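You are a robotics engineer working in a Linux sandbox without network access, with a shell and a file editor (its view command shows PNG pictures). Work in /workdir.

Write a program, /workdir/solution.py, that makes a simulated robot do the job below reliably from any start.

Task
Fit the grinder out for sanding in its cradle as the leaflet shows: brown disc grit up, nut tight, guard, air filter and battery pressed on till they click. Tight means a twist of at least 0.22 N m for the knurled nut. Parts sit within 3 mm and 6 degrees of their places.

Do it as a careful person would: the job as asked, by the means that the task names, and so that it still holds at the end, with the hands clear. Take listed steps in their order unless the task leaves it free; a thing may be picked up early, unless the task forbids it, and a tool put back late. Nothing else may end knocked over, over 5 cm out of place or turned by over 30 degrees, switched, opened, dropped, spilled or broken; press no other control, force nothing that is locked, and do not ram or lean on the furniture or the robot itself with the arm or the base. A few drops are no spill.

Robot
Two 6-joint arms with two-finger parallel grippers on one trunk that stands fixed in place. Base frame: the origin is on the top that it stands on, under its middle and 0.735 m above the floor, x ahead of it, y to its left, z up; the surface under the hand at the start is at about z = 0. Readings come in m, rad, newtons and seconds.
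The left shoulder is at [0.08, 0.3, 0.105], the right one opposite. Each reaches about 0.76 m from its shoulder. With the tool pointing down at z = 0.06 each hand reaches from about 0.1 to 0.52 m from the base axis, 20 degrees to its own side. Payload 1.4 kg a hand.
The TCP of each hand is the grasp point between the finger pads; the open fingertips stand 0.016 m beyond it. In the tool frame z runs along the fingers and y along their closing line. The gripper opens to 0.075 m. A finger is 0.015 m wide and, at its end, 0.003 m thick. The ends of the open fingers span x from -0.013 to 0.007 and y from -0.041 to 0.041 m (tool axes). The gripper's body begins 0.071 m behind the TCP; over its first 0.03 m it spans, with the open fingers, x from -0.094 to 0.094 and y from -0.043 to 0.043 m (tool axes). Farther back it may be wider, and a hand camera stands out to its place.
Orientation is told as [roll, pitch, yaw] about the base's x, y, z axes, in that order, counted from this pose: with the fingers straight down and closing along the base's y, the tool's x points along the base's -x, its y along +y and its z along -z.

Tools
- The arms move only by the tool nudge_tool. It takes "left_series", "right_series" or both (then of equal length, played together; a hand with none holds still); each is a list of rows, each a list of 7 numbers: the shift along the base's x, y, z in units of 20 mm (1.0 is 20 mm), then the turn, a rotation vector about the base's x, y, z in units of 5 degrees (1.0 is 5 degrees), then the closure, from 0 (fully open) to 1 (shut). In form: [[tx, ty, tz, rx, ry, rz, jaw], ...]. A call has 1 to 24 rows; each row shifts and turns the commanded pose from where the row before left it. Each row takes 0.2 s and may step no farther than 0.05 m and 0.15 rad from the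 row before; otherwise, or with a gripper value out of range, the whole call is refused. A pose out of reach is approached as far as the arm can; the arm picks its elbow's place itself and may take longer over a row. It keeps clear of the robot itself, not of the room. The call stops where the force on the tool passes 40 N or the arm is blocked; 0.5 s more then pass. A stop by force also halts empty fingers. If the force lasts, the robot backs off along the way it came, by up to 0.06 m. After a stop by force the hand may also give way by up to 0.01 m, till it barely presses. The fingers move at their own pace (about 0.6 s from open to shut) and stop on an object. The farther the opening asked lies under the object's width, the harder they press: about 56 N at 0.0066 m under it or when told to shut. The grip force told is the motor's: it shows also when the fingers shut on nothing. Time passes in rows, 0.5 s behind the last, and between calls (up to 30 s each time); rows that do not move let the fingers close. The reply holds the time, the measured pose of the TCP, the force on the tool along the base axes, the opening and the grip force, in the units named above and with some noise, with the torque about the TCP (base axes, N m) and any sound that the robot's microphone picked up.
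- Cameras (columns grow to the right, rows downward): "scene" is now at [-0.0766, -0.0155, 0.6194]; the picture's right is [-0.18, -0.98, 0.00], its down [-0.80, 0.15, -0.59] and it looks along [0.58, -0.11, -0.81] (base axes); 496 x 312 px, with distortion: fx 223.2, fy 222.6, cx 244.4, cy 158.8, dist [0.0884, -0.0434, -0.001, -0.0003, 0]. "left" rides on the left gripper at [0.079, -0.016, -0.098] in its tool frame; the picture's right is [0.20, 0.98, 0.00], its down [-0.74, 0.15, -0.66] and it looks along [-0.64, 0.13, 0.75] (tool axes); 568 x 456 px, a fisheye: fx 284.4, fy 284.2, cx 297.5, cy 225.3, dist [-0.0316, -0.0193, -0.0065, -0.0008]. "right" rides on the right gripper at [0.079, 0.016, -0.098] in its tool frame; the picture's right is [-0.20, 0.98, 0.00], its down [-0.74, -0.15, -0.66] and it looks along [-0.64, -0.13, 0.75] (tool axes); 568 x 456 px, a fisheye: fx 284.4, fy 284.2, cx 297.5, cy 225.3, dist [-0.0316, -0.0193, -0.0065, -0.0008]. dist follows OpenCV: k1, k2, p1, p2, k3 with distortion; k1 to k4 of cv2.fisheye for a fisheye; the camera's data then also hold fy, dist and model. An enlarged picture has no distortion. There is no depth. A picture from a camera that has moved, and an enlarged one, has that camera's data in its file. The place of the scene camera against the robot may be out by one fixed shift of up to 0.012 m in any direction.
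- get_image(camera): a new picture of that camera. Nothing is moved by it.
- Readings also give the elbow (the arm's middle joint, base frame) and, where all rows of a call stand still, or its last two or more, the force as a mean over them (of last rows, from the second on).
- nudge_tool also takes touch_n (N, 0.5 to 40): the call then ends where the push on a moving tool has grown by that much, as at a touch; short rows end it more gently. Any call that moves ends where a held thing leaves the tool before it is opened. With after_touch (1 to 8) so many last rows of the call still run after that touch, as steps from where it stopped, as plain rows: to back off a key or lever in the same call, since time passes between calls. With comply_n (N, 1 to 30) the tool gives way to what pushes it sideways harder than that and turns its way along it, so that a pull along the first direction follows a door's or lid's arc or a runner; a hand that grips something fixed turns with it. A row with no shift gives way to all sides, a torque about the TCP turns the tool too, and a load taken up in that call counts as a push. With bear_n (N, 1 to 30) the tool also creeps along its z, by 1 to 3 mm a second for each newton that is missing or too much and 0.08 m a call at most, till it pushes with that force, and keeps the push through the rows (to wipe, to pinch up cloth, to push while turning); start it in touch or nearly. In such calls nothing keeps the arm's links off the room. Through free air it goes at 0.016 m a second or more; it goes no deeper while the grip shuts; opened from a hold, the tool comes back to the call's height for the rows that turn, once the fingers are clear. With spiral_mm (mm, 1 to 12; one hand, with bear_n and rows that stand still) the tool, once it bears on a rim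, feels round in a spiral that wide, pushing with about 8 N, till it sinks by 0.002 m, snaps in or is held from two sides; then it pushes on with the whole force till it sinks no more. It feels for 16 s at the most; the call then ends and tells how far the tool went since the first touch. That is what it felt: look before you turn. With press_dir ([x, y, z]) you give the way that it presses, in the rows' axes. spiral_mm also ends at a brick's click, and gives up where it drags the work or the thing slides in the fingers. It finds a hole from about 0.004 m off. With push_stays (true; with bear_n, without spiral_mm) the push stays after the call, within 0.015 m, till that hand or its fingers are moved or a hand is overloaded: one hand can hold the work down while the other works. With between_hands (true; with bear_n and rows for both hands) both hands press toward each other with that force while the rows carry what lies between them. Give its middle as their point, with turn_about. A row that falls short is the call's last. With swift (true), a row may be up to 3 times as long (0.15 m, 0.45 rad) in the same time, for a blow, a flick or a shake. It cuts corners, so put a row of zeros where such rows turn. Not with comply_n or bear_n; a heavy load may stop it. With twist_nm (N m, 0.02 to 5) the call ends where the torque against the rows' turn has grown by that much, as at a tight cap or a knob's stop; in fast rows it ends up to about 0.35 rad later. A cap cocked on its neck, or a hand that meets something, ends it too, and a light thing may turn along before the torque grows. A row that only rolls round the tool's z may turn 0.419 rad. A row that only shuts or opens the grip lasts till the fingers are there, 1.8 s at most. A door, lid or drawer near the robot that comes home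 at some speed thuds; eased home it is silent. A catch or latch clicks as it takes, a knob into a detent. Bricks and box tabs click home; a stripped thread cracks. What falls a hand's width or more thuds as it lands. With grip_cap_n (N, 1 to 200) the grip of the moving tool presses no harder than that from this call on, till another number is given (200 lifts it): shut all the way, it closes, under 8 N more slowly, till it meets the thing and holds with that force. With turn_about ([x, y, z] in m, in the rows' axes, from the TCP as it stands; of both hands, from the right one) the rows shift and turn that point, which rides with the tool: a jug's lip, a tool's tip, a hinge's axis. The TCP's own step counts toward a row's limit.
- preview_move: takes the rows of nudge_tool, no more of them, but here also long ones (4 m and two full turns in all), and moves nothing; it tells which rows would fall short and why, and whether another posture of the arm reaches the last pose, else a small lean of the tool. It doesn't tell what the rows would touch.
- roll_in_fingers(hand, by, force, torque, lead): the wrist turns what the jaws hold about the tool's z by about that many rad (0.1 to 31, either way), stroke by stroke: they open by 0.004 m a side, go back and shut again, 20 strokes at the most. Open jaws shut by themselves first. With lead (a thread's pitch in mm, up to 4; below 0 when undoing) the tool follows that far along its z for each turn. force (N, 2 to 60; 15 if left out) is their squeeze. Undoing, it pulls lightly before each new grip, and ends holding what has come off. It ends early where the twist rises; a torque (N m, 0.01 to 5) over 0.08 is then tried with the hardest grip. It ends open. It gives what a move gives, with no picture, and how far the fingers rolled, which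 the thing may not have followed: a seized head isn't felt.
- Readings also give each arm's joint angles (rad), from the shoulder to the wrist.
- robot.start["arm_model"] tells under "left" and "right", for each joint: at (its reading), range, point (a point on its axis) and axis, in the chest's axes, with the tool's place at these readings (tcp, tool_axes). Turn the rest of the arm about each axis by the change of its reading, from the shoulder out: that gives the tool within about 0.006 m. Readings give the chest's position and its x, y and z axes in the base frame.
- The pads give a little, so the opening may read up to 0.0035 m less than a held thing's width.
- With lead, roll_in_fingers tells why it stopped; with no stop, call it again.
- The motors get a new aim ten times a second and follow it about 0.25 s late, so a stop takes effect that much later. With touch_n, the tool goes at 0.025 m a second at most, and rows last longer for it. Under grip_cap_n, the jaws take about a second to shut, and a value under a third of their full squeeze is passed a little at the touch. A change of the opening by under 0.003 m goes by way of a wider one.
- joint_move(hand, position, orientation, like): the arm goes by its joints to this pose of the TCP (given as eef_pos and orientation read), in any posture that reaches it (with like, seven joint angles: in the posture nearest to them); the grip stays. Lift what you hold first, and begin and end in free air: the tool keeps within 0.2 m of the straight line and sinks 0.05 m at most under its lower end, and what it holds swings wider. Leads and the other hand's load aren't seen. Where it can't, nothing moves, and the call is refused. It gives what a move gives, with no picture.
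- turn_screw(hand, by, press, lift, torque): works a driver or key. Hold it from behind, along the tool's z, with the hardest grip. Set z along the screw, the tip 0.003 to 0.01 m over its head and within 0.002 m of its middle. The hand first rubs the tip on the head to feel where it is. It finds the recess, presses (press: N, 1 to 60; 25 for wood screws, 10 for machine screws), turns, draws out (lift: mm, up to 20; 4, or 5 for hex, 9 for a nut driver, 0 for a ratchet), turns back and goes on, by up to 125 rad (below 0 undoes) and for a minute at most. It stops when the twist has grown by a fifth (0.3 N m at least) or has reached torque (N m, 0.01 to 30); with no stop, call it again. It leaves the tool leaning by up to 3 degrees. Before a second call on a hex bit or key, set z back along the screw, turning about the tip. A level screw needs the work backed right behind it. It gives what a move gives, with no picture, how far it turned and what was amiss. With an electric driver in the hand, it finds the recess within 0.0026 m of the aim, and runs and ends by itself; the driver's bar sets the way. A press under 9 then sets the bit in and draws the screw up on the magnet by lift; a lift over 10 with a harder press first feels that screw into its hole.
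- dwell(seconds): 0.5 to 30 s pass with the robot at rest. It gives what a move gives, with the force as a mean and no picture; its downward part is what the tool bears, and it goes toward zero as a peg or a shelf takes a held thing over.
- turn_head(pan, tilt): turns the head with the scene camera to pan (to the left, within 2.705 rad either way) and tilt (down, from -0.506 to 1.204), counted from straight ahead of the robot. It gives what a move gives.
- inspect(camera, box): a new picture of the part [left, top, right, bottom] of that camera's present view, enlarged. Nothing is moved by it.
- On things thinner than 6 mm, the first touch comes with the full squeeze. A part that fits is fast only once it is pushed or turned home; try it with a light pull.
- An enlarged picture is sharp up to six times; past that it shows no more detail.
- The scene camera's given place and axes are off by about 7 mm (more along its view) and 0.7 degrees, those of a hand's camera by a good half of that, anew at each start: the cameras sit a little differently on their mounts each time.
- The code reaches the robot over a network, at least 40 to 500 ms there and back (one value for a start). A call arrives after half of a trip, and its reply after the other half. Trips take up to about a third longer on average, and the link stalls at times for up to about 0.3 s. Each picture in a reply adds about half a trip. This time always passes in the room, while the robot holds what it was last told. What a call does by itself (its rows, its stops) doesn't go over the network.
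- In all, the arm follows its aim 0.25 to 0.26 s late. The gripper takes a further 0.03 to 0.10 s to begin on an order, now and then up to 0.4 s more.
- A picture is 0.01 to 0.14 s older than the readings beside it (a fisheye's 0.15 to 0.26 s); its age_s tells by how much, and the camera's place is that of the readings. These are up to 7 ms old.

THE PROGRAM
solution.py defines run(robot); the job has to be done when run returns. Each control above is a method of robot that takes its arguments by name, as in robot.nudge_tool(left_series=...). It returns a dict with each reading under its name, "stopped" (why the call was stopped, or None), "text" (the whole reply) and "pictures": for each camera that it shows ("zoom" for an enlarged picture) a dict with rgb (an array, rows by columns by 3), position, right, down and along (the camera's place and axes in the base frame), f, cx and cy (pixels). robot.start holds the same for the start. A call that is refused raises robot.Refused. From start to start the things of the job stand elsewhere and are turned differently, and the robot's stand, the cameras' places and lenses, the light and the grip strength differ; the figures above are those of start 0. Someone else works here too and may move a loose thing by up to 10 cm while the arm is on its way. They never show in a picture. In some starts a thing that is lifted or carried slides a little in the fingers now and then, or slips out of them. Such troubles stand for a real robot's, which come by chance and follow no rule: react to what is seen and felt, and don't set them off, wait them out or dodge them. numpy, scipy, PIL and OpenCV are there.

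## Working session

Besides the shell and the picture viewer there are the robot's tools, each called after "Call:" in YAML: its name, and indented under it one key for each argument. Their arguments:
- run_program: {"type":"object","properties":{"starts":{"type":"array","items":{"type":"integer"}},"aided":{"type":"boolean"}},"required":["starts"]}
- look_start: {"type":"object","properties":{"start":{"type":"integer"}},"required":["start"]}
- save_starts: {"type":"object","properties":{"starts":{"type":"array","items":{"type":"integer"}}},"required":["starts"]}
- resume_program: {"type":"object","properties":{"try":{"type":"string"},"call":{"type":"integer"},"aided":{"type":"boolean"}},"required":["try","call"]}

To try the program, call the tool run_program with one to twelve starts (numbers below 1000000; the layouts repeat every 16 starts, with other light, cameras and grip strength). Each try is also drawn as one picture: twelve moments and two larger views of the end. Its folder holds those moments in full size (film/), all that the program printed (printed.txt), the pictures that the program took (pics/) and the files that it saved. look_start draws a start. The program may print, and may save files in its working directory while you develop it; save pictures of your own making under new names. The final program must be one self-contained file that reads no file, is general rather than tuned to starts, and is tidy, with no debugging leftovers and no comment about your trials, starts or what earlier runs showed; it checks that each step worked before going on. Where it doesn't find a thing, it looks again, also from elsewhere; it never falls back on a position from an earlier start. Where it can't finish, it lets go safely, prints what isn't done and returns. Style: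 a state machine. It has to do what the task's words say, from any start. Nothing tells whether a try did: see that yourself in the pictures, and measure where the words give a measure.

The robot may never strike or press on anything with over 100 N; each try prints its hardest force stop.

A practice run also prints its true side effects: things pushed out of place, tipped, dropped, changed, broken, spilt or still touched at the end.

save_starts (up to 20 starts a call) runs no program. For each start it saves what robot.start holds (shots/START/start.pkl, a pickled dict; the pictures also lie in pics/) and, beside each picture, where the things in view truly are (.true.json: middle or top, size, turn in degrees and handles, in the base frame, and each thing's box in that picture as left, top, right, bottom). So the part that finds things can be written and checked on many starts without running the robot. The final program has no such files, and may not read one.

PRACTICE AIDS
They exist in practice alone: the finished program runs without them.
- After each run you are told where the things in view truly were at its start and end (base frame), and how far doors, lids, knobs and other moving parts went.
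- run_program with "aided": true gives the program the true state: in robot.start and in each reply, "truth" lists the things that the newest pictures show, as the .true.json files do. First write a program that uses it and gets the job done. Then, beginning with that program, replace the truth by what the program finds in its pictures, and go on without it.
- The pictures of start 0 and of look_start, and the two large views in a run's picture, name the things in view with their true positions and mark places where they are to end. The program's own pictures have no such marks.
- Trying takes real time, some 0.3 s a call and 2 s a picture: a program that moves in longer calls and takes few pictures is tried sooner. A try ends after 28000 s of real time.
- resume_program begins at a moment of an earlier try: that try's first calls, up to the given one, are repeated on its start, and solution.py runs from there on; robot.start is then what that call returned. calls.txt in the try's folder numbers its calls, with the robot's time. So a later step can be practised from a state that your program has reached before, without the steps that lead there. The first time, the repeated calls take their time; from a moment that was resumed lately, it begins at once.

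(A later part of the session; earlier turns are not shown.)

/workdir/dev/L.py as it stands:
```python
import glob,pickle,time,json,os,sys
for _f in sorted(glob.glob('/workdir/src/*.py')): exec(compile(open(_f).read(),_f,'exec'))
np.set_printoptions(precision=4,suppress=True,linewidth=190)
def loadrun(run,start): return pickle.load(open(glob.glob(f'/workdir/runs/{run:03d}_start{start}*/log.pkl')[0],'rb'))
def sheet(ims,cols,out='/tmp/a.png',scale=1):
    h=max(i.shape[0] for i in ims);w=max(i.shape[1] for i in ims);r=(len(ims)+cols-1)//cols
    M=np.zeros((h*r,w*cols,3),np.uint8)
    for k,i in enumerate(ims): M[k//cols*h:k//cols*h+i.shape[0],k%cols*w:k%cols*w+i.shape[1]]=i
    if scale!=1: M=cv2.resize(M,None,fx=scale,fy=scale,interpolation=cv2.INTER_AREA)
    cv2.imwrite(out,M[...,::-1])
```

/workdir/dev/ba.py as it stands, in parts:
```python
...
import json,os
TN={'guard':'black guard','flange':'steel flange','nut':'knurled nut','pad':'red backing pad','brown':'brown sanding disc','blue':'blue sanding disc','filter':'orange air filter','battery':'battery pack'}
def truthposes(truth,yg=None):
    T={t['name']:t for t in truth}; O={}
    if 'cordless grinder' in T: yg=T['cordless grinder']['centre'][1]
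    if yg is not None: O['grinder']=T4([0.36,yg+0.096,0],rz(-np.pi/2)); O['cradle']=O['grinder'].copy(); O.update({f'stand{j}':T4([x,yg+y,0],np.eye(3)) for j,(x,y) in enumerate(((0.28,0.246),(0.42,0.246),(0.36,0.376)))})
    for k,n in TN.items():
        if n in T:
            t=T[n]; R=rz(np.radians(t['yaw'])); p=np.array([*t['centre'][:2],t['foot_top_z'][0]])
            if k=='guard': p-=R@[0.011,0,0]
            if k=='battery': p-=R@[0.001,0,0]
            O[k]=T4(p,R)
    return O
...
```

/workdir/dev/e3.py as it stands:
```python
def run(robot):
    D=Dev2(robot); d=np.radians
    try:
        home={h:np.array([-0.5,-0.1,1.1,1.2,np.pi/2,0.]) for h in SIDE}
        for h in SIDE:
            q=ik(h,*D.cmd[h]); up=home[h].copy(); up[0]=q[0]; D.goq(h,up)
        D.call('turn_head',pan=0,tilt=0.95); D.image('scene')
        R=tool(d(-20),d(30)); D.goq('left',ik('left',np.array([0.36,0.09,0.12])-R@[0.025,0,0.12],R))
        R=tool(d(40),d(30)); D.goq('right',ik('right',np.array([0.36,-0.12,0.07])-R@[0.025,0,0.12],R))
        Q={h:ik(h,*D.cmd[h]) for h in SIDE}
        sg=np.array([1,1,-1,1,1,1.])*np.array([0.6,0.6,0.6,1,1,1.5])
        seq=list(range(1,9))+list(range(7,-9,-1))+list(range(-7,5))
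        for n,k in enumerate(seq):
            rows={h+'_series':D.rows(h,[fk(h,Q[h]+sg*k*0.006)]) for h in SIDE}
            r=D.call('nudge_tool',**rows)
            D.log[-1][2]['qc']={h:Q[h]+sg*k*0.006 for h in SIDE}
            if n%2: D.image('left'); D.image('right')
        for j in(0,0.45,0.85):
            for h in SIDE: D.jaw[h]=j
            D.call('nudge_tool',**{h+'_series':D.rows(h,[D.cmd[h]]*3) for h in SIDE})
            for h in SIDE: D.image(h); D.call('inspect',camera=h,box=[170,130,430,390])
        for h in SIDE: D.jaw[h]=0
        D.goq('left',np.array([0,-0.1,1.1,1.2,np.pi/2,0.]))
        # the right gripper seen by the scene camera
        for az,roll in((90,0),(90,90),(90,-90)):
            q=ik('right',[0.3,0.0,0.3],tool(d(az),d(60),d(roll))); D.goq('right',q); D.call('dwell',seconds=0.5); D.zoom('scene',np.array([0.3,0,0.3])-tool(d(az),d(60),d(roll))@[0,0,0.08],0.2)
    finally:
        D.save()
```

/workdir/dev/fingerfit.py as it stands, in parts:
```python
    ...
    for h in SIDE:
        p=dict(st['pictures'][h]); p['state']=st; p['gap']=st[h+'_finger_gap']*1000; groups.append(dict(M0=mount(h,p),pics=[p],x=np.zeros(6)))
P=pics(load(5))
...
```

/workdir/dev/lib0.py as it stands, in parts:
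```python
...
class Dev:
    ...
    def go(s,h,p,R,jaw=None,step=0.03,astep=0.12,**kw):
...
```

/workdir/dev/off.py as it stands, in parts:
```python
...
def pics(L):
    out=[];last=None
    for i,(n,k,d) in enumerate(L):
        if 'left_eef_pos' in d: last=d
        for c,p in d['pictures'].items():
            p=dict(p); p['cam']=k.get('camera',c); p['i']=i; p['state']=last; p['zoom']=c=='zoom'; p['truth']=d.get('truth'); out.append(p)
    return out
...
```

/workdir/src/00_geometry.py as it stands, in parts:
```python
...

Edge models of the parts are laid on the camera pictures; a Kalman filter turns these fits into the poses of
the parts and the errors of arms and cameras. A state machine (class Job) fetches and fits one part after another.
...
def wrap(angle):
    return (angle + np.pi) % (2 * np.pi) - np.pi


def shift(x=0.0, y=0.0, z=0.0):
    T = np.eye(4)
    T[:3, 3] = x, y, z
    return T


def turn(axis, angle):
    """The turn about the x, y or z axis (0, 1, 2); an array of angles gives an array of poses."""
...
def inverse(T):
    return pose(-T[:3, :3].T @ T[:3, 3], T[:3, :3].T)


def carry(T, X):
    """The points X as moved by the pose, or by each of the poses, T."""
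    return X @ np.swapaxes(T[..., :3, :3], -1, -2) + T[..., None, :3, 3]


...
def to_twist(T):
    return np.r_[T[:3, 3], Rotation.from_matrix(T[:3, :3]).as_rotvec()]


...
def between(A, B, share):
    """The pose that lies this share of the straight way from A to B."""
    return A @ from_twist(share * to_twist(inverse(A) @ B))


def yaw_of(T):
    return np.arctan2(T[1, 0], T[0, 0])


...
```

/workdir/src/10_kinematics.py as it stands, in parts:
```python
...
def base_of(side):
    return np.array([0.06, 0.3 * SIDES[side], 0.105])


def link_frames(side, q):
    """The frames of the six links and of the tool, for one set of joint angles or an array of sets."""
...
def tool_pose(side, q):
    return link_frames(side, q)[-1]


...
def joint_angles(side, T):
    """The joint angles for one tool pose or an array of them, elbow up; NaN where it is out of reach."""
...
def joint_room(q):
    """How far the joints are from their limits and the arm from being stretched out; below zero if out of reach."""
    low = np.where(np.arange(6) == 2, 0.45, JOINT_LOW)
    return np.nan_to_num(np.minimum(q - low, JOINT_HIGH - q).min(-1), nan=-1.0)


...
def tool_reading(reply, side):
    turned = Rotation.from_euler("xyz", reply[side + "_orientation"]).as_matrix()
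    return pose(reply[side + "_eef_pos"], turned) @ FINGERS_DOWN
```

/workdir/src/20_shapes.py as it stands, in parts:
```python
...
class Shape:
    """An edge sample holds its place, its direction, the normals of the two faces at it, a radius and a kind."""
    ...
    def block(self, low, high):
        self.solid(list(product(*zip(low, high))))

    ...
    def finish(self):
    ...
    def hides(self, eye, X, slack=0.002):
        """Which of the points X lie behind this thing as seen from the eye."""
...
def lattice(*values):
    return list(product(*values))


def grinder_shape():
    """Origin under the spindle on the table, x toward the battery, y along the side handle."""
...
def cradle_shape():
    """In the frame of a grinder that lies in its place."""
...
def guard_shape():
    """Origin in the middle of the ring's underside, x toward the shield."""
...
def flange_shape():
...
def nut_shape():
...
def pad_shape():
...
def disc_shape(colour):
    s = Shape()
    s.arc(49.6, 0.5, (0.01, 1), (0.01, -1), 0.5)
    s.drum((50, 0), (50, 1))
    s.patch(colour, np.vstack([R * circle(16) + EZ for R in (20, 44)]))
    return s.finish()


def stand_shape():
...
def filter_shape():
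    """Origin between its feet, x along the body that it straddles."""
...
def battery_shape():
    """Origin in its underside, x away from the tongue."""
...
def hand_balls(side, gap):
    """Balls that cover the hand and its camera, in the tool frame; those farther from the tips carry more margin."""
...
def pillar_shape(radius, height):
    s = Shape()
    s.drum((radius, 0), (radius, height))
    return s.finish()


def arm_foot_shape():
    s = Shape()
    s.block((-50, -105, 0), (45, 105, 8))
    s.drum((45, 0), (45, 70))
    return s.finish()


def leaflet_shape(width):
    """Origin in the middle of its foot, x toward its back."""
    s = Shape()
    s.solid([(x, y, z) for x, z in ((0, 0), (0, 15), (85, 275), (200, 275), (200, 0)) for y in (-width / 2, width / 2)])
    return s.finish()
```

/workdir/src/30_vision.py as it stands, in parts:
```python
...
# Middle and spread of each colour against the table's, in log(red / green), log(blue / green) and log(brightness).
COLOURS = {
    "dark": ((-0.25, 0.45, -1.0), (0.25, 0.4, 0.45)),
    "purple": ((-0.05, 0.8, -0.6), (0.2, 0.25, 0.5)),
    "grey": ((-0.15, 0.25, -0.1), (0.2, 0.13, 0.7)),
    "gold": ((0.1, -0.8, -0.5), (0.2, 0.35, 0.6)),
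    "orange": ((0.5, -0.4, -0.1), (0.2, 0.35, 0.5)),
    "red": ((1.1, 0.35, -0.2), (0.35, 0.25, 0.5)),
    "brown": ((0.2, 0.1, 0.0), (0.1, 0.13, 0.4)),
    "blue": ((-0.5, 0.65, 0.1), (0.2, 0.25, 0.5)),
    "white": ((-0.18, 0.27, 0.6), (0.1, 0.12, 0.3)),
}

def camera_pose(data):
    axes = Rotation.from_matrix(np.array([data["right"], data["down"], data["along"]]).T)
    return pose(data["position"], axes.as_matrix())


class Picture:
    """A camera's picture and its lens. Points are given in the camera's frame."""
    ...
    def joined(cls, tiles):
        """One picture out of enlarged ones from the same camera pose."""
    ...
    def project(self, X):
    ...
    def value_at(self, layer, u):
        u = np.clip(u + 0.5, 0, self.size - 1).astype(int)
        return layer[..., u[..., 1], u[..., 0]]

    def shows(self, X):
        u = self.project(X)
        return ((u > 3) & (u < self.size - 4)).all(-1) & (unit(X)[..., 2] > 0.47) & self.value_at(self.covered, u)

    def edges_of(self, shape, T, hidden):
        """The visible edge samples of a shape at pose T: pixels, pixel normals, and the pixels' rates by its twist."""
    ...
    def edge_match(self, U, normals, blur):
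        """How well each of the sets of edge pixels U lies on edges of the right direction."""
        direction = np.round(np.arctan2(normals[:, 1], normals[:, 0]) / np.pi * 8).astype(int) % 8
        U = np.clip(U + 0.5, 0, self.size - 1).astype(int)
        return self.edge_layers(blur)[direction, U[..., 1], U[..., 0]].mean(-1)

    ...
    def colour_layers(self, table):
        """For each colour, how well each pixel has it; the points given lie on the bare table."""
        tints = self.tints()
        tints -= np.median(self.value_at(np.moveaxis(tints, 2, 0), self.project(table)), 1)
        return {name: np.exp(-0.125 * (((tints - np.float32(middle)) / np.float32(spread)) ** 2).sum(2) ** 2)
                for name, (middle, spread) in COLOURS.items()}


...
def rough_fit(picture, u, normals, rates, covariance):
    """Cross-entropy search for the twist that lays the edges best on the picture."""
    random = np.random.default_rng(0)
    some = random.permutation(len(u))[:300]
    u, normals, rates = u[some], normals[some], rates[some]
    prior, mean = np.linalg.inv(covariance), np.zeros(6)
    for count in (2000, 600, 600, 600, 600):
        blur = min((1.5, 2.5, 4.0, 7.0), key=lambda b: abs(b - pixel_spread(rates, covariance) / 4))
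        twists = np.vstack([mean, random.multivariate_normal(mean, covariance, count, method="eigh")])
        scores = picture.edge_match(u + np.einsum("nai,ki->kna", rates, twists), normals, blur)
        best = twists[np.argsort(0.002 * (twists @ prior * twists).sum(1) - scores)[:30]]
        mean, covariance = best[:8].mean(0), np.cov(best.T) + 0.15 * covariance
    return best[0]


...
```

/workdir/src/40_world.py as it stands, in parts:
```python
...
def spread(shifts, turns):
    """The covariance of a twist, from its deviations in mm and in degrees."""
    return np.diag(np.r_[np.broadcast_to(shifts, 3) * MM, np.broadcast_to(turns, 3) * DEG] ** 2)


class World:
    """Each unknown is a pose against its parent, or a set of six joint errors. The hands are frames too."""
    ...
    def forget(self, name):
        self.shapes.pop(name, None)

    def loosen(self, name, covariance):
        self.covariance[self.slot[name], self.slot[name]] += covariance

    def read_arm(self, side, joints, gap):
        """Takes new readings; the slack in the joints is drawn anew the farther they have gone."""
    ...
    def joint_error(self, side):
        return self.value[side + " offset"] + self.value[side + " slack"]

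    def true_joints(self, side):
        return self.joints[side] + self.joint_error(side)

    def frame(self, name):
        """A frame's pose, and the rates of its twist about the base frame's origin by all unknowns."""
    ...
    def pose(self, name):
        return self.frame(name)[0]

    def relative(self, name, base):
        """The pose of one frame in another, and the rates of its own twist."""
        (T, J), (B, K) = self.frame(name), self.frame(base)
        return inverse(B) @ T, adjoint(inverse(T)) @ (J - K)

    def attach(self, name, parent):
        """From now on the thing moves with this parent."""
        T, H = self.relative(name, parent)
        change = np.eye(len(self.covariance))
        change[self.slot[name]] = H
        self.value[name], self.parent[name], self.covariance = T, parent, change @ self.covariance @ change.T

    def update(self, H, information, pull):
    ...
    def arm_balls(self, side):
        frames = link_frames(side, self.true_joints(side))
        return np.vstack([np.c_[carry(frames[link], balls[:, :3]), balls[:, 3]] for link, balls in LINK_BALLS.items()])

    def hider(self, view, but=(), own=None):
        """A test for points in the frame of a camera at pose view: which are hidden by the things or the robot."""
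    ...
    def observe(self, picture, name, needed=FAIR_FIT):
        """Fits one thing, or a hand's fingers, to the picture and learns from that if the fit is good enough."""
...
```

```bash
cd /workdir && df -h . | tail -1 && python3 - <<'E'
s=open('src/30_vision.py').read()
a=s.index('COLOURS = {'); b=s.index('}\n',a)
s=s[:a]+'''COLOURS = {
    "dark": ((-0.14, 0.4, -0.95), (0.16, 0.3, 0.4)),
    "purple": ((-0.01, 0.73, -0.45), (0.12, 0.15, 0.45)),
    "grey": ((-0.08, 0.23, -0.1), (0.13, 0.11, 0.45)),
    "gold": ((0.17, -0.85, -0.5), (0.14, 0.33, 0.5)),
    "orange": ((0.43, -0.38, -0.17), (0.12, 0.22, 0.45)),
    "red": ((1.0, 0.34, -0.1), (0.28, 0.18, 0.45)),
    "brown": ((0.2, 0.08, -0.09), (0.07, 0.09, 0.35)),
    "blue": ((-0.45, 0.61, 0.1), (0.14, 0.17, 0.45)),
    "white": ((-0.17, 0.28, 0.5), (0.09, 0.11, 0.28)),
'''+s[b:]
open('src/30_vision.py','w').write(s)
E
cat > src/50_planner.py <<'E'
# ---------------------------------------------------------------------------------------------------------------------
# Clearance and routes. Joint angles here are the true ones.
# ---------------------------------------------------------------------------------------------------------------------

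PARK = np.array([-0.5, -0.1, 1.1, 1.2, np.pi / 2, 0.0])
JOINT_REACH = np.array([0.5, 0.5, 0.45, 0.25, 0.2, 0.12])
ROUTE_CLEARANCE = 0.025
LEAST_ROOM = 0.07


def bounds_shape():
    """The far end and the sides of the bench, which the arms keep out of."""
    s = Shape()
    s.block((615, -900, 0), (900, 900, 200))
    s.block((730, -900, 0), (900, 900, 900))
    for side in (-1, 1):
        s.block((-300, side * 790, 0), (900, side * 900, 900))
    return s.finish()


FIXTURES = [(pillar_shape(62, 700), np.eye(4)), (bounds_shape(), np.eye(4)),
            *((arm_foot_shape(), shift(*base_of(side)[:2])) for side in SIDES)]


def other(side):
    return "left" if side == "right" else "right"


def dense(points, step=0.008):
    """The joint path through these points, cut so fine that no part of the arm goes much more than a step."""
    path = [points[0]]
    for a, b in zip(points, points[1:]):
        count = max(1, int(np.ceil(norm((b - a) * JOINT_REACH) / step)))
        path += list(np.linspace(a, b, count + 1)[1:])
    return np.array(path)


def ball_gaps(centres, radii, balls):
    return (norm(centres[:, :, None] - balls[..., None, :, :3], axis=-1) - radii[:, None] - balls[..., None, :, 3]).min((1, 2))


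class Planner:
    def __init__(self, world):
        self.world = world

    def obstacles(self, but=()):
        """The things that do not ride in a hand."""
        world = self.world
        return FIXTURES + [(shape, world.pose(name)) for name, shape in world.shapes.items()
                           if name not in but and world.parent[name] not in SIDES]

    def load(self, side):
        """The points of what this hand holds, in the tool frame."""
        held = [carry(self.world.value[name], shape.skin) for name, shape in self.world.shapes.items()
                if self.world.parent[name] == side]
        return np.vstack(held) if held else None

    @staticmethod
    def distance(X, radii, obstacles, table=True):
        distance = X[..., 2] + (0 if table else 1)
        for shape, T in obstacles:
            near = norm(X - carry(T, shape.middle[None]), axis=-1) < shape.reach + radii + ROUTE_CLEARANCE
            matters = np.broadcast_to(radii + ROUTE_CLEARANCE, near.shape)[near]
            distance[near] = np.minimum(distance[near], shape.distance(carry(inverse(T), X[near]), matters))
        return (distance - radii).min(-1)

    def clearance(self, side, Q, gap, obstacles, load=None):
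        """For each set of joint angles, the arm's least distance from everything; -1 where it is out of reach."""
        result = np.full(len(Q), -1.0)
        reached = np.flatnonzero(joint_room(Q) > LEAST_ROOM)
        hand = hand_balls(side, round(gap / MM))
        far_hand = np.r_[carry(self.world.pose(other(side)), np.array([[0, 0, -0.07]]))[0], 0.12]
        far_arm = np.vstack([self.world.arm_balls(other(side)), far_hand])
        for part in np.split(reached, range(300, len(reached), 300)) if len(reached) else ():
            frames = link_frames(side, Q[part])
            groups = {link: carry(frames[link], balls[:, :3]) for link, balls in {**LINK_BALLS, 6: hand}.items()}
            X = np.concatenate([groups[link] for link in (2, 3, 4, 6)], 1)
            radii = np.concatenate([LINK_BALLS[2], LINK_BALLS[3], LINK_BALLS[4], hand])[:, 3]
            least = np.minimum(self.distance(X, radii, obstacles), ball_gaps(X[:, ::3], radii[::3], far_arm))
            own = np.concatenate([np.insert(groups[link], 3, LINK_BALLS[link][:, 3], 2) for link in (1, 2)], 1)
            least = np.minimum(least, ball_gaps(groups[6][:, ::-12], hand[::-12, 3], own) + 0.012)
            if load is not None:
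                least = np.minimum(least, self.distance(carry(frames[6], load), np.zeros(len(load)), obstacles))
            result[part] = np.minimum(least, ROUTE_CLEARANCE)
        return result

    def route(self, side, goal, gap):
        """The points of a clear joint path to the goal, or None."""
        start, obstacles, load = self.world.true_joints(side), self.obstacles(), self.load(side)
        start = np.clip(start, JOINT_LOW + LEAST_ROOM + 0.01, JOINT_HIGH - LEAST_ROOM - 0.01)
        ends = np.array([start, goal])
        at_ends = self.clearance(side, ends, gap, obstacles, load)

        def is_clear(points):
            path = dense(points, 0.012)
            from_ends = norm((path[:, None] - ends) * JOINT_REACH, axis=2)
            needed = np.minimum((at_ends + 0.15 * from_ends).min(1), ROUTE_CLEARANCE - 0.002) - 0.0015
            return all((self.clearance(side, path[k::4], gap, obstacles, load) >= needed[k::4]).all() for k in (2, 0, 1, 3))

        def raised(q, by):
            return np.clip(joint_angles(side, shift(z=by) @ tool_pose(side, q)), JOINT_LOW + 0.1, JOINT_HIGH - 0.1)

        def length(points):
            return norm(np.diff(points, axis=0) * JOINT_REACH, axis=1).sum()

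        lifts = (0.0, 0.03, 0.06, 0.1, 0.15, 0.2)
        ways = [[start, raised(start, a), raised(goal, b), goal] for a, b in product(lifts, lifts)]
        ways += [[start, raised(start, a), np.r_[start[0], PARK[1:]], np.r_[goal[0], PARK[1:]], raised(goal, b), goal]
                 for a, b in product(lifts[:4], lifts[:4])]
        random = np.random.default_rng(0)
        ways += [[start, raised(start, 0.03), (start + goal + PARK) / 3 + random.normal(0, 0.4, 6), raised(goal, 0.03), goal]
                 for _ in range(60)]
        ways = sorted((np.array(way) for way in ways if np.isfinite(way).all()), key=length)
        return next((way for way in ways if is_clear(way)), None)


E
cat > src/60_arms.py <<'E'
# ---------------------------------------------------------------------------------------------------------------------
# Moving the arms
# ---------------------------------------------------------------------------------------------------------------------

FRICTION = np.array([10, 17, 17, 19, 15, 15]) * 1e-3
LEAST_MOTION = np.array([8, 10, 12, 16, 16, 20]) * 1e-3
BRISK, STEADY, SLOW = 0.035, 0.012, 0.004


class Setback(Exception):
    """A step did not go as planned."""


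class Arms:
    """Each joint trails its aim by its friction, against its way of going, and by a sag that is measured on the go."""

    def __init__(self, robot, world):
        self.robot, self.world = robot, world
        self.read(robot.start)
        self.aim = {side: tool_reading(robot.start, side) for side in SIDES}
        self.opening = dict(world.gap)
        self.going = {side: np.zeros(6) for side in SIDES}
        self.sag = {side: np.zeros(6) for side in SIDES}
        self.clicks = 0

    def read(self, reply):
        self.reply = reply
        for side in SIDES:
            self.world.read_arm(side, joint_angles(side, tool_reading(reply, side)), reply[side + "_finger_gap"])

    def row(self, side, aim, opening):
        turned = Rotation.from_matrix(aim[:3, :3] @ self.aim[side][:3, :3].T).as_rotvec()
        moved, self.aim[side] = aim[:3, 3] - self.aim[side][:3, 3], aim
        self.opening[side] = opening
        return [*map(float, moved / 0.02), *map(float, turned / (5 * DEG)), float(np.clip(1 - opening / FULL_GAP, 0, 1))]

    def play(self, side, aims, openings=None, **options):
        """Sends the aims as rows; tells why the call was stopped, if it was."""
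        openings = np.broadcast_to(self.opening[side] if openings is None else openings, len(aims))
        for first in range(0, len(aims), 24):
            rows = [self.row(side, *pair) for pair in list(zip(aims, openings))[first:first + 24]]
            self.read(self.robot.nudge_tool(**{side + "_series": rows}, **options))
            self.clicks += "click" in self.reply["text"]
            if self.reply["stopped"]:
                self.aim[side] = tool_pose(side, self.world.joints[side] + self.sag[side])
                self.going[side] = np.zeros(6)
                return self.reply["stopped"]
        return None

    def aims_for(self, side, points, pace):
        """Aims that lead the arm along a true joint path, easing in and out."""
        path = dense(np.asarray(points), 0.002) - self.world.joint_error(side)
        tools = tool_pose(side, path)
        turned = Rotation.from_matrix(tools[1:, :3, :3] @ np.swapaxes(tools[:-1, :3, :3], 1, 2)).magnitude()
        rows = np.maximum(norm(np.diff(path, axis=0) * JOINT_REACH, axis=1) / pace, turned / min(0.1, 7 * pace))
        rows = np.r_[0, np.cumsum(np.maximum(rows, norm(np.diff(tools[:, :3, 3], axis=0), axis=1) / pace))]
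        count = int(np.ceil(rows[-1])) + 2
        speeds = np.minimum(1, np.minimum((np.arange(count) + 1) / 2, (count - np.arange(count)) / 3))
        marks = np.cumsum(speeds) / speeds.sum() * rows[-1]
        aims, turning_point = [], path[0]
        for q in np.array([np.interp(marks, rows, joint) for joint in path.T]).T:
            moves = np.abs(q - turning_point) > 0.0015
            self.going[side] = np.where(moves, np.sign(q - turning_point), self.going[side])
            turning_point = np.where(moves, q, turning_point)
            aim = tool_pose(side, np.clip(q + self.sag[side] + FRICTION * self.going[side], JOINT_LOW, JOINT_HIGH))
            last = aims[-1] if aims else self.aim[side]
            step = to_twist(inverse(last) @ aim)
            parts = int(max(norm(step[:3]) / 0.047, norm(step[3:]) / 0.143)) + 1
            aims += [between(last, aim, (k + 1) / parts) for k in range(parts)]
        return aims

    def follow(self, side, points, pace=BRISK, opening=None, free=True, **options):
        """Follows a true joint path from where the arm is. After a free move the sag is measured anew."""
        if not np.isfinite(points).all():
            raise Setback("a pose is out of reach")
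        before = self.world.joints[side]
        aims = self.aims_for(side, [self.world.true_joints(side), *points], pace)
        stopped = self.play(side, aims, opening, **options)
        if free and not stopped:
            sag = joint_angles(side, self.aim[side]) - self.world.joints[side] - FRICTION * self.going[side]
            went = np.abs(np.diff([before, *(np.array(points) - self.world.joint_error(side))], axis=0)).max(0)
            self.sag[side] = np.where((went > 0.6 * LEAST_MOTION) & np.isfinite(sag), sag, self.sag[side])
        return stopped

    def straight(self, side, start, goal):
        """The true joint path along the straight way between two tool poses."""
        step = to_twist(inverse(start) @ goal)
        count = int(max(norm(step[:3]) / 0.01, norm(step[3:]) / 0.05)) + 1
        return joint_angles(side, np.array([between(start, goal, (k + 1) / count) for k in range(count)]))

    def glide(self, side, goal, pace=STEADY, **options):
        return self.follow(side, self.straight(side, self.world.pose(side), goal), pace, **options)

    def run_up(self, side, goal, way):
        """The joint angles from which every joint has a definite way to go as the tool comes along this vector."""
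        end = joint_angles(side, goal)
        motion = end - joint_angles(side, shift(*-way) @ goal)
        direction = np.where(np.abs(motion) > 0.002, np.sign(motion), np.where(self.going[side] < 0, -1, 1))
        return end - direction * np.maximum(np.abs(motion), LEAST_MOTION)

    def settle(self, side, goal, way=-0.008 * EZ):
        """Comes to a pose exactly. Friction bars small corrections, so it backs off and comes in again."""
        start, end = self.run_up(side, goal, way), joint_angles(side, goal)
        before = self.world.true_joints(side)
        aims = self.aims_for(side, [before, start], STEADY) + self.aims_for(side, [start, end], SLOW)
        stopped = self.play(side, aims)
        if not stopped:
            self.sag[side] = joint_angles(side, self.aim[side]) - self.world.joints[side] - FRICTION * self.going[side]
        return stopped

    def jaws(self, side, opening, **options):
        return self.play(side, [self.aim[side]], opening, **options)


E
cat > src/70_eyes.py <<'E'
# ---------------------------------------------------------------------------------------------------------------------
# Looking
# ---------------------------------------------------------------------------------------------------------------------

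CELL = 0.006
TABLE = np.stack(np.meshgrid(np.arange(0.0, 0.66, CELL), np.arange(-0.72, 0.66, CELL), [0.0], indexing="ij"), -1)[:, :, 0]
STAND_TOP = 0.06
LYING = spread((4, 4, 0.15), (0.15, 0.15, 5))
TILE = np.array([180, 113])


@dataclass
class Kind:
    shape: Shape
    level: float = 0.0
    symmetry: int = 1

    @property
    def yaws(self):
        return np.arange(0, 360 / self.symmetry, 8) * DEG if self.symmetry else np.zeros(1)


# In the order in which they are sought: what is found masks the places that it hides. Symmetry 0 means round.
KINDS = {
    "grinder": Kind(grinder_shape()),
    "pad": Kind(pad_shape(), STAND_TOP, 0),
    "blue disc": Kind(disc_shape("blue"), STAND_TOP, 0),
    "disc": Kind(disc_shape("brown"), STAND_TOP, 0),
    "battery": Kind(battery_shape()),
    "guard": Kind(guard_shape()),
    "filter": Kind(filter_shape(), symmetry=2),
    "nut": Kind(nut_shape(), symmetry=0),
    "flange": Kind(flange_shape(), symmetry=0),
}


class Eyes:
    def __init__(self, robot, world):
        self.robot, self.world = robot, world
        self.lens = {}
        self.unseen = np.ones(TABLE.shape[:2], bool)

    def mount_hand_camera(self, side, reply):
        """Takes the camera's given place on the hand and corrects it by a picture of the fingers."""
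        data = self.robot.get_image(camera=side)["pictures"][side]
        self.lens[side] = Picture(side, data)
        mount = inverse(tool_reading(reply, side)) @ camera_pose(data)
        self.world.put(side + " camera", mount, spread((2.5, 2.5, 6), 0.3), side)
        self.world.observe(self.lens[side], side)

    def mount_scene_camera(self):
        self.robot.turn_head(pan=0.0, tilt=0.95)
        data = self.robot.get_image(camera="scene")["pictures"]["scene"]
        self.lens["scene"] = Picture("scene", data)
        self.world.put("scene camera", camera_pose(data), spread((6, 6, 12), 0.6))

    def whole(self, camera):
        return Picture(camera, self.robot.get_image(camera=camera)["pictures"][camera])

    def enlarged(self, camera, box):
        return Picture(camera, self.robot.inspect(camera=camera, box=[int(v) for v in box])["pictures"]["zoom"])

    def close_up(self, camera, points):
        """An enlarged picture of these points of the room, or None if the camera does not have them in view."""
        lens, X = self.lens[camera], carry(inverse(self.world.eye(camera)), points)
        u = lens.project(X[lens.shows(X)])
        if len(u) < 0.3 * len(X):
            return None
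        middle, half = (u.min(0) + u.max(0)) / 2, np.ptp(u, axis=0) / 2
        if camera == "scene":
            half = max(*((half + 5) / lens.size), 1 / 12) * lens.size
            return self.enlarged(camera, np.r_[np.maximum(middle - half, 0), np.minimum(middle + half, lens.size)])
        half = max(half.max() + 14, 48)
        corners = np.clip(middle + half * np.array(lattice((-1, 1), (-1, 1))), 0, lens.size)
        if norm(corners - lens.centre, axis=1).max() > 0.97 * lens.focal[0]:
            return self.whole(camera)
        return self.enlarged(camera, np.r_[corners[0], corners[-1]])

    def points_of(self, name):
        return carry(self.world.pose(name), self.world.shapes[name].skin)

    def share_in_view(self, camera, points, but=()):
        view = self.world.eye(camera)
        X = carry(inverse(view), points)
        return np.mean(self.lens[camera].shows(X) & ~self.world.hider(view, but, camera)(X))

    def in_view(self, picture, points):
        view = self.world.eye(picture.camera)
        X = carry(inverse(view), points.reshape(-1, 3))
        shown = picture.shows(X)
        shown[shown] = ~self.world.hider(view, own=picture.camera)(X[shown])
        if picture.camera in SIDES:
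            shown &= X[:, 1] < 0.25 * X[:, 2]
        return X.reshape(points.shape), shown.reshape(points.shape[:-1])

    def scene_survey(self):
        """A sharp picture of those parts of the table that are unseen so far and now in the scene camera's view."""
        lens = self.lens["scene"]
        X, shown = self.in_view(lens, TABLE[self.unseen & (TABLE[..., 0] < 0.57) & (np.abs(TABLE[..., 1] + 0.05) < 0.6)])
        if shown.sum() < 60:
            return None
        u = lens.project(X[shown])
        low, high = np.maximum(u.min(0) - (15, 35), 0), np.minimum(u.max(0) + 15, lens.size)
        counts = np.maximum(1, np.ceil((high - low - 8) / (TILE - 8))).astype(int)
        corners = [np.minimum(corner, lens.size - TILE)
                   for corner in product(*(np.linspace(a, b, n) for a, b, n in zip(low, high - TILE, counts)))]
        wanted = [corner for corner in corners if ((u > corner) & (u < corner + TILE + 15)).all(1).sum() > 10]
        return Picture.joined([self.enlarged("scene", np.r_[corner, corner + TILE]) for corner in wanted or corners])

    def search(self, picture, names):
        """Looks for these things all over the picture and adds those that it finds to the world."""
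        X, shown = self.in_view(picture, TABLE[::3, ::3])
        if not shown.any():
            return
        colours = picture.colour_layers(X[shown])
        if "leaflet" not in self.world.shapes and picture.camera == "scene":
            self.find_leaflet(picture, colours["white"])
        for name in names:
            self.find(picture, colours, name)
        X, shown = self.in_view(picture, TABLE + 0.006 * EZ)
        sharp = norm(X, axis=-1) < 0.0018 * picture.focal[0]
        self.unseen &= cv2.erode((shown & sharp).astype(np.uint8), np.ones((3, 3))) == 0

    def find_leaflet(self, picture, white):
        """Its foot is the near edge of the largest white patch on the table."""
        X, shown = self.in_view(picture, TABLE)
        mask = ((picture.value_at(white, picture.project(X)) > 0.5) & shown).astype(np.uint8)
        count, labels, sizes, _ = cv2.connectedComponentsWithStats(cv2.morphologyEx(mask, cv2.MORPH_CLOSE, np.ones((3, 5))))
        if count < 2 or sizes[1:, cv2.CC_STAT_AREA].max() < 150:
            return
        patch = labels == 1 + sizes[1:, cv2.CC_STAT_AREA].argmax()
        columns = np.flatnonzero(patch.any(0))
        edge = TABLE[patch.argmax(0)[columns], columns]
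        yaw = min(np.arange(-20, 21) * DEG, key=lambda a: np.percentile(
            np.abs((depth := edge @ turn(2, a)[:3, 0]) - np.percentile(depth, 30)), 50))
        depth, across = (edge @ turn(2, yaw)[:3, :2]).T
        front = np.percentile(depth, 30)
        across = across[depth < front + 0.07]
        foot = turn(2, yaw) @ shift(front - CELL, (across.min() + across.max()) / 2)
        self.world.add("leaflet", leaflet_shape(np.ptp(across) / MM + 10), foot, spread(0.1, 0.1))

    def spots(self, picture, colours, kind):
        """The likeliest places for the middle of a thing's first colour patch."""
        colour, points = kind.shape.patches[0]
        X, shown = self.in_view(picture, TABLE + (kind.level + points[:, 2].mean()) * EZ)
        size = points[:, :2].std(0).mean() / CELL
        share = cv2.GaussianBlur(picture.value_at(colours[colour], picture.project(X)) * shown, (0, 0), 0.7 * size)
        peaks = np.argwhere((share == cv2.dilate(share, np.ones((9, 9)))) & (share > 0.2))
        return [TABLE[i, j] for i, j in sorted(peaks, key=lambda peak: -share[tuple(peak)])[:4]]

    def best_lay(self, picture, colours, kind, spot):
        """The pose near a spot that best explains colours and edges, and its share of the right colours."""
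        view = self.world.eye(picture.camera)
        hidden, points = self.world.hider(view, own=picture.camera), kind.shape.patches[0][1]
        span = 0.012 + 0.6 * points[:, :2].std(0).max()
        steps = np.array(lattice(*[np.linspace(-span, span, 19)] * 2))
        best = (-1.0, None, 0.0)
        for yaw in kind.yaws:
            T = shift(*spot[:2], kind.level) @ turn(2, yaw) @ shift(*-points[:, :2].mean(0))
            u, normals, rates = picture.edges_of(kind.shape, inverse(view) @ T, hidden)
            if len(u) < 30:
                continue
            some = slice(None, None, len(u) // 120 + 1)
            blur = 2.5 if span / 9 * norm(rates[:, :, :2], axis=1).mean() < 5 else 4.0
            edges = picture.edge_match(u[some] + np.einsum("nai,ki->kna", rates[some, :, :2], steps), normals[some], blur)
            shares = []
            for colour, patch in kind.shape.patches:
                patch = patch[~hidden(carry(inverse(view) @ T, patch))]
                X = carry(inverse(view) @ T, patch + np.c_[steps, 0 * steps[:, 0]][:, None])
                shares.append(picture.value_at(colours[colour], picture.project(X)).sum(1) / max(1, len(patch)))
            scores = edges + 0.3 * shares[0] + 0.1 * np.sum(shares[1:], 0)
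            k = scores.argmax()
            best = max(best, (scores[k], T @ shift(*steps[k]), shares[0][k]), key=lambda entry: entry[0])
        return best[1:]

    def find(self, picture, colours, name):
        world, kind, trials = self.world, KINDS[name], []
        world.forget(name)
        for spot in self.spots(picture, colours, kind):
            T, share = self.best_lay(picture, colours, kind, spot)
            if share > 0.45:
                self.put_seen(picture.camera, name, T)
                fit = world.fit(picture, name)[0]
                whole = picture.edges_of(kind.shape, world.relative(name, picture.camera + " camera")[0],
                                         lambda X: np.zeros(len(X), bool))[0]
                world.forget(name)
                if fit.quality > GOOD_FIT and fit.count > 0.45 * len(whole):
                    trials.append((fit.quality + 0.3 * share, T))
        if not trials:
            return
        self.put_seen(picture.camera, name, max(trials, key=lambda trial: trial[0])[1])
        world.observe(picture, name)
        if name == "grinder":
            world.loosen(name, spread((0, 0, 0.2), (0.7, 0.2, 0)))
            world.add("cradle", cradle_shape(), np.eye(4), spread((6, 1.5, 0.3), (0.5, 0.3, 0.6)), name)
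            world.observe(picture, "cradle")
            world.attach("cradle", None)
        elif kind.level:
            world.add(name + " stand", stand_shape(), shift(z=-kind.level), spread((1, 1, 0.1), 0.1), name)
            world.attach(name + " stand", None)

    def put_seen(self, camera, name, T):
        """Adds a thing that lies flat where the camera shows it; its place shares the camera's error."""
        world = self.world
        world.add(name, KINDS[name].shape, inverse(world.eye(camera)) @ T, spread((4, 4, 20), (3, 3, 5)), camera + " camera")
        world.attach(name, None)
        flat = np.diag(np.r_[0, 0, 1 / (0.2 * MM), 1 / (0.15 * DEG), 1 / (0.15 * DEG), 0] ** 2)
        world.loosen(name, spread((8, 8, 0), 0))
        world.update(world.relative(name, None)[1], flat, np.zeros(6))


E
cat > /tmp/h.py <<'E'
exec(open('/workdir/dev/L.py').read())
TN={'guard':'black guard','flange':'steel flange','nut':'knurled nut','pad':'red backing pad','disc':'brown sanding disc','blue disc':'blue sanding disc','filter':'orange air filter','battery':'battery pack'}
for s in range(16,32):
    L=loadrun(7 if s<24 else 8,s); tr={}
    for n,k,d in L:
        for t in d.get('truth') or []: tr[t['name']]=t
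    W=World(); last=[d for n,k,d in L if 'left_eef_pos' in d][-1]
    for h in SIDES: W.read_arm(h,joint_angles(h,tool_reading(last,h)),last[h+'_finger_gap'])
    Z=[d['pictures']['zoom'] for n,k,d in L if n=='inspect']; pic=Picture.joined([Picture('scene',z) for z in Z])
    W.put('scene camera',camera_pose(Z[0]),spread((6,6,12),0.6))
    E=Eyes(None,W); t0=time.time(); E.search(pic,KINDS); out=[]
    for k,n in TN.items():
        if k not in W.shapes: out.append(k+':MISSING'); continue
        t=tr[n]; T=shift(*t['centre'][:2],t['foot_top_z'][0])@turn(2,t['yaw']*DEG)@shift({'guard':-.0095,'battery':-.002}.get(k,0))
        e=(W.pose(k)[:3,3]-T[:3,3])*1000; sy=KINDS[k].symmetry
        out.append(f'{k[:4]} {e[0]:.0f},{e[1]:.0f}'+(f',{wrap((yaw_of(W.pose(k))-yaw_of(T))*sy)/sy/DEG:.0f}d' if sy else ''))
    l=W.pose('leaflet'); t=tr.get('leaflet')
    print(s,round(time.time()-t0,1),(W.pose('grinder')[:2,3]*1000).round(),round(yaw_of(W.pose('grinder'))/DEG,1),'|'.join(out),'leaf',(l[:2,3]*1000).round(),round(yaw_of(l)/DEG),round(W.shapes['leaflet'].high[1]*2000),t and (round(t['centre'][0]*1000-96),t['centre'][1],t['yaw']+90))
E
python3 /tmp/h.py
```

```text
/dev/vda        252G  1.9G   80G   3% /
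16 17.2 [359.  -9.] -90.4 guar -4,-2,-1d|flange:MISSING|nut -0,0|pad 0,2|disc 0,1|blue 2,1|filt -2,2,-1d|batt -2,1,-1d leaf [594. -66.] 0 466 (564, -0.058, 1.0)
17 12.6 [356.  89.] -89.9 guar -1,-3,-0d|flange:MISSING|nut -4,-3|pad -4,-1|disc -4,-1|blue -4,-1|filt -4,-2,0d|batt -2,-2,-0d leaf [550.  82.] -3 479 (535, 0.068, -4.0)
18 13.4 [360.  86.] -89.4 guar 4,-4,0d|flange:MISSING|nut 1,-3|pad -1,-4|disc -1,-3|blue -2,-3|filt 1,-4,1d|batt 6,-3,0d leaf [582. -30.] 6 307 (540, 0.059, 5.0)
19 17.7 [359.  87.] -90.0 guar -2,-7,0d|flange:MISSING|nut:MISSING|pad -1,-2|disc -2,-3|blue -1,-3|filt -1,-2,0d|batt 10,-13,-180d leaf [582. 111.] 0 460 (570, 0.095, -1.0)
20 17.7 [363.  90.] -89.6 guar 2,-2,0d|flan 3,-0|nut 5,-3|pad 3,0|disc 2,0|blue 2,-0|filt 6,-3,0d|battery:MISSING leaf [539. -15.] -5 318 (529, 0.035, -5.0)
21 13.5 [366.  82.] -90.2 guar 4,-12,0d|flange:MISSING|nut 6,-7|pad 7,-7|disc 7,-8|blue 8,-7|filt 8,-6,-1d|batt 6,-8,0d leaf [561. -23.] -3 473 (535, -0.026, -1.0)
22 14.9 [354.  87.] -90.2 guar -10,-4,-0d|flange:MISSING|nut -7,-4|pad -5,-2|disc -6,-3|blue -4,-3|filt -5,-3,-0d|batt 2,-6,176d leaf [567. -73.] 6 322 (543, 0.017, 7.0)
23 14.8 [363.  95.] -89.3 guar 6,0,1d|flange:MISSING|nut 4,5|pad 2,5|disc 1,6|blue 1,6|filt 5,4,-0d|batt 7,2,-0d leaf [558.  12.] 0 466 (551, -0.002, 0.0)
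24 17.9 [367.  81.] -89.7 guar 10,-10,0d|flange:MISSING|nut:MISSING|pad 6,-9|disc 6,-9|blue 6,-9|filt 8,-10,-0d|batt 9,-11,1d leaf [570. -24.] 0 454 (565, -0.019, 1.0)
25 14.0 [365.  92.] -89.7 guar 5,-0,0d|flange:MISSING|nut 6,2|pad 4,2|disc 4,3|blue 4,3|filt 7,1,0d|batt 6,2,-0d leaf [581. -25.] -2 472 (550, -0.03, -3.0)
26 14.3 [355. 199.] -89.6 guar -3,9,1d|flan -6,8|nut:MISSING|pad -6,10|disc -7,10|blue -6,10|filt -4,8,0d|batt -4,9,-1d leaf [546.   9.] 0 460 (547, 0.0, 1.0)
27 12.8 [360. 139.] -89.8 guar -0,-5,-0d|flange:MISSING|nut -0,-1|pad -0,-0|disc -1,-1|blue -0,-0|filt 0,-2,-0d|batt 1,-3,-2d leaf [554.  19.] -1 466 (539, 0.014, -2.0)
28 14.9 [363.  98.] -90.0 guar 4,5,-0d|flan 2,8|nut 3,7|pad 3,8|disc 2,8|blue 4,9|filt 2,6,-0d|batt 2,6,-0d leaf [570. -48.] 0 466 (562, -0.048, 1.0)
29 14.4 [354.  79.] -89.9 guar -6,-10,-0d|flan -7,-10|nut -7,-12|pad -6,-10|disc -7,-10|blue -6,-10|filt -6,-12,-1d|batt -4,-10,0d leaf [563. -27.] 4 288 (550, 0.069, 5.0)
30 16.3 [ 363. -114.] -89.7 guard:MISSING|flange:MISSING|nut 8,-1|pad 1,2|disc 0,3|blue -0,3|filt 4,-0,0d|batt 9,2,2d leaf [ 556. -227.] -2 464 None
31 15.2 [ 365. -117.] -90.1 guard:MISSING|flange:MISSING|nut 6,-5|pad 4,-3|disc 3,-3|blue 4,-3|filt 5,-6,-0d|batt 12,-11,-173d leaf [ 559. -290.] -6 462 (542, -0.282, -6.0)
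```

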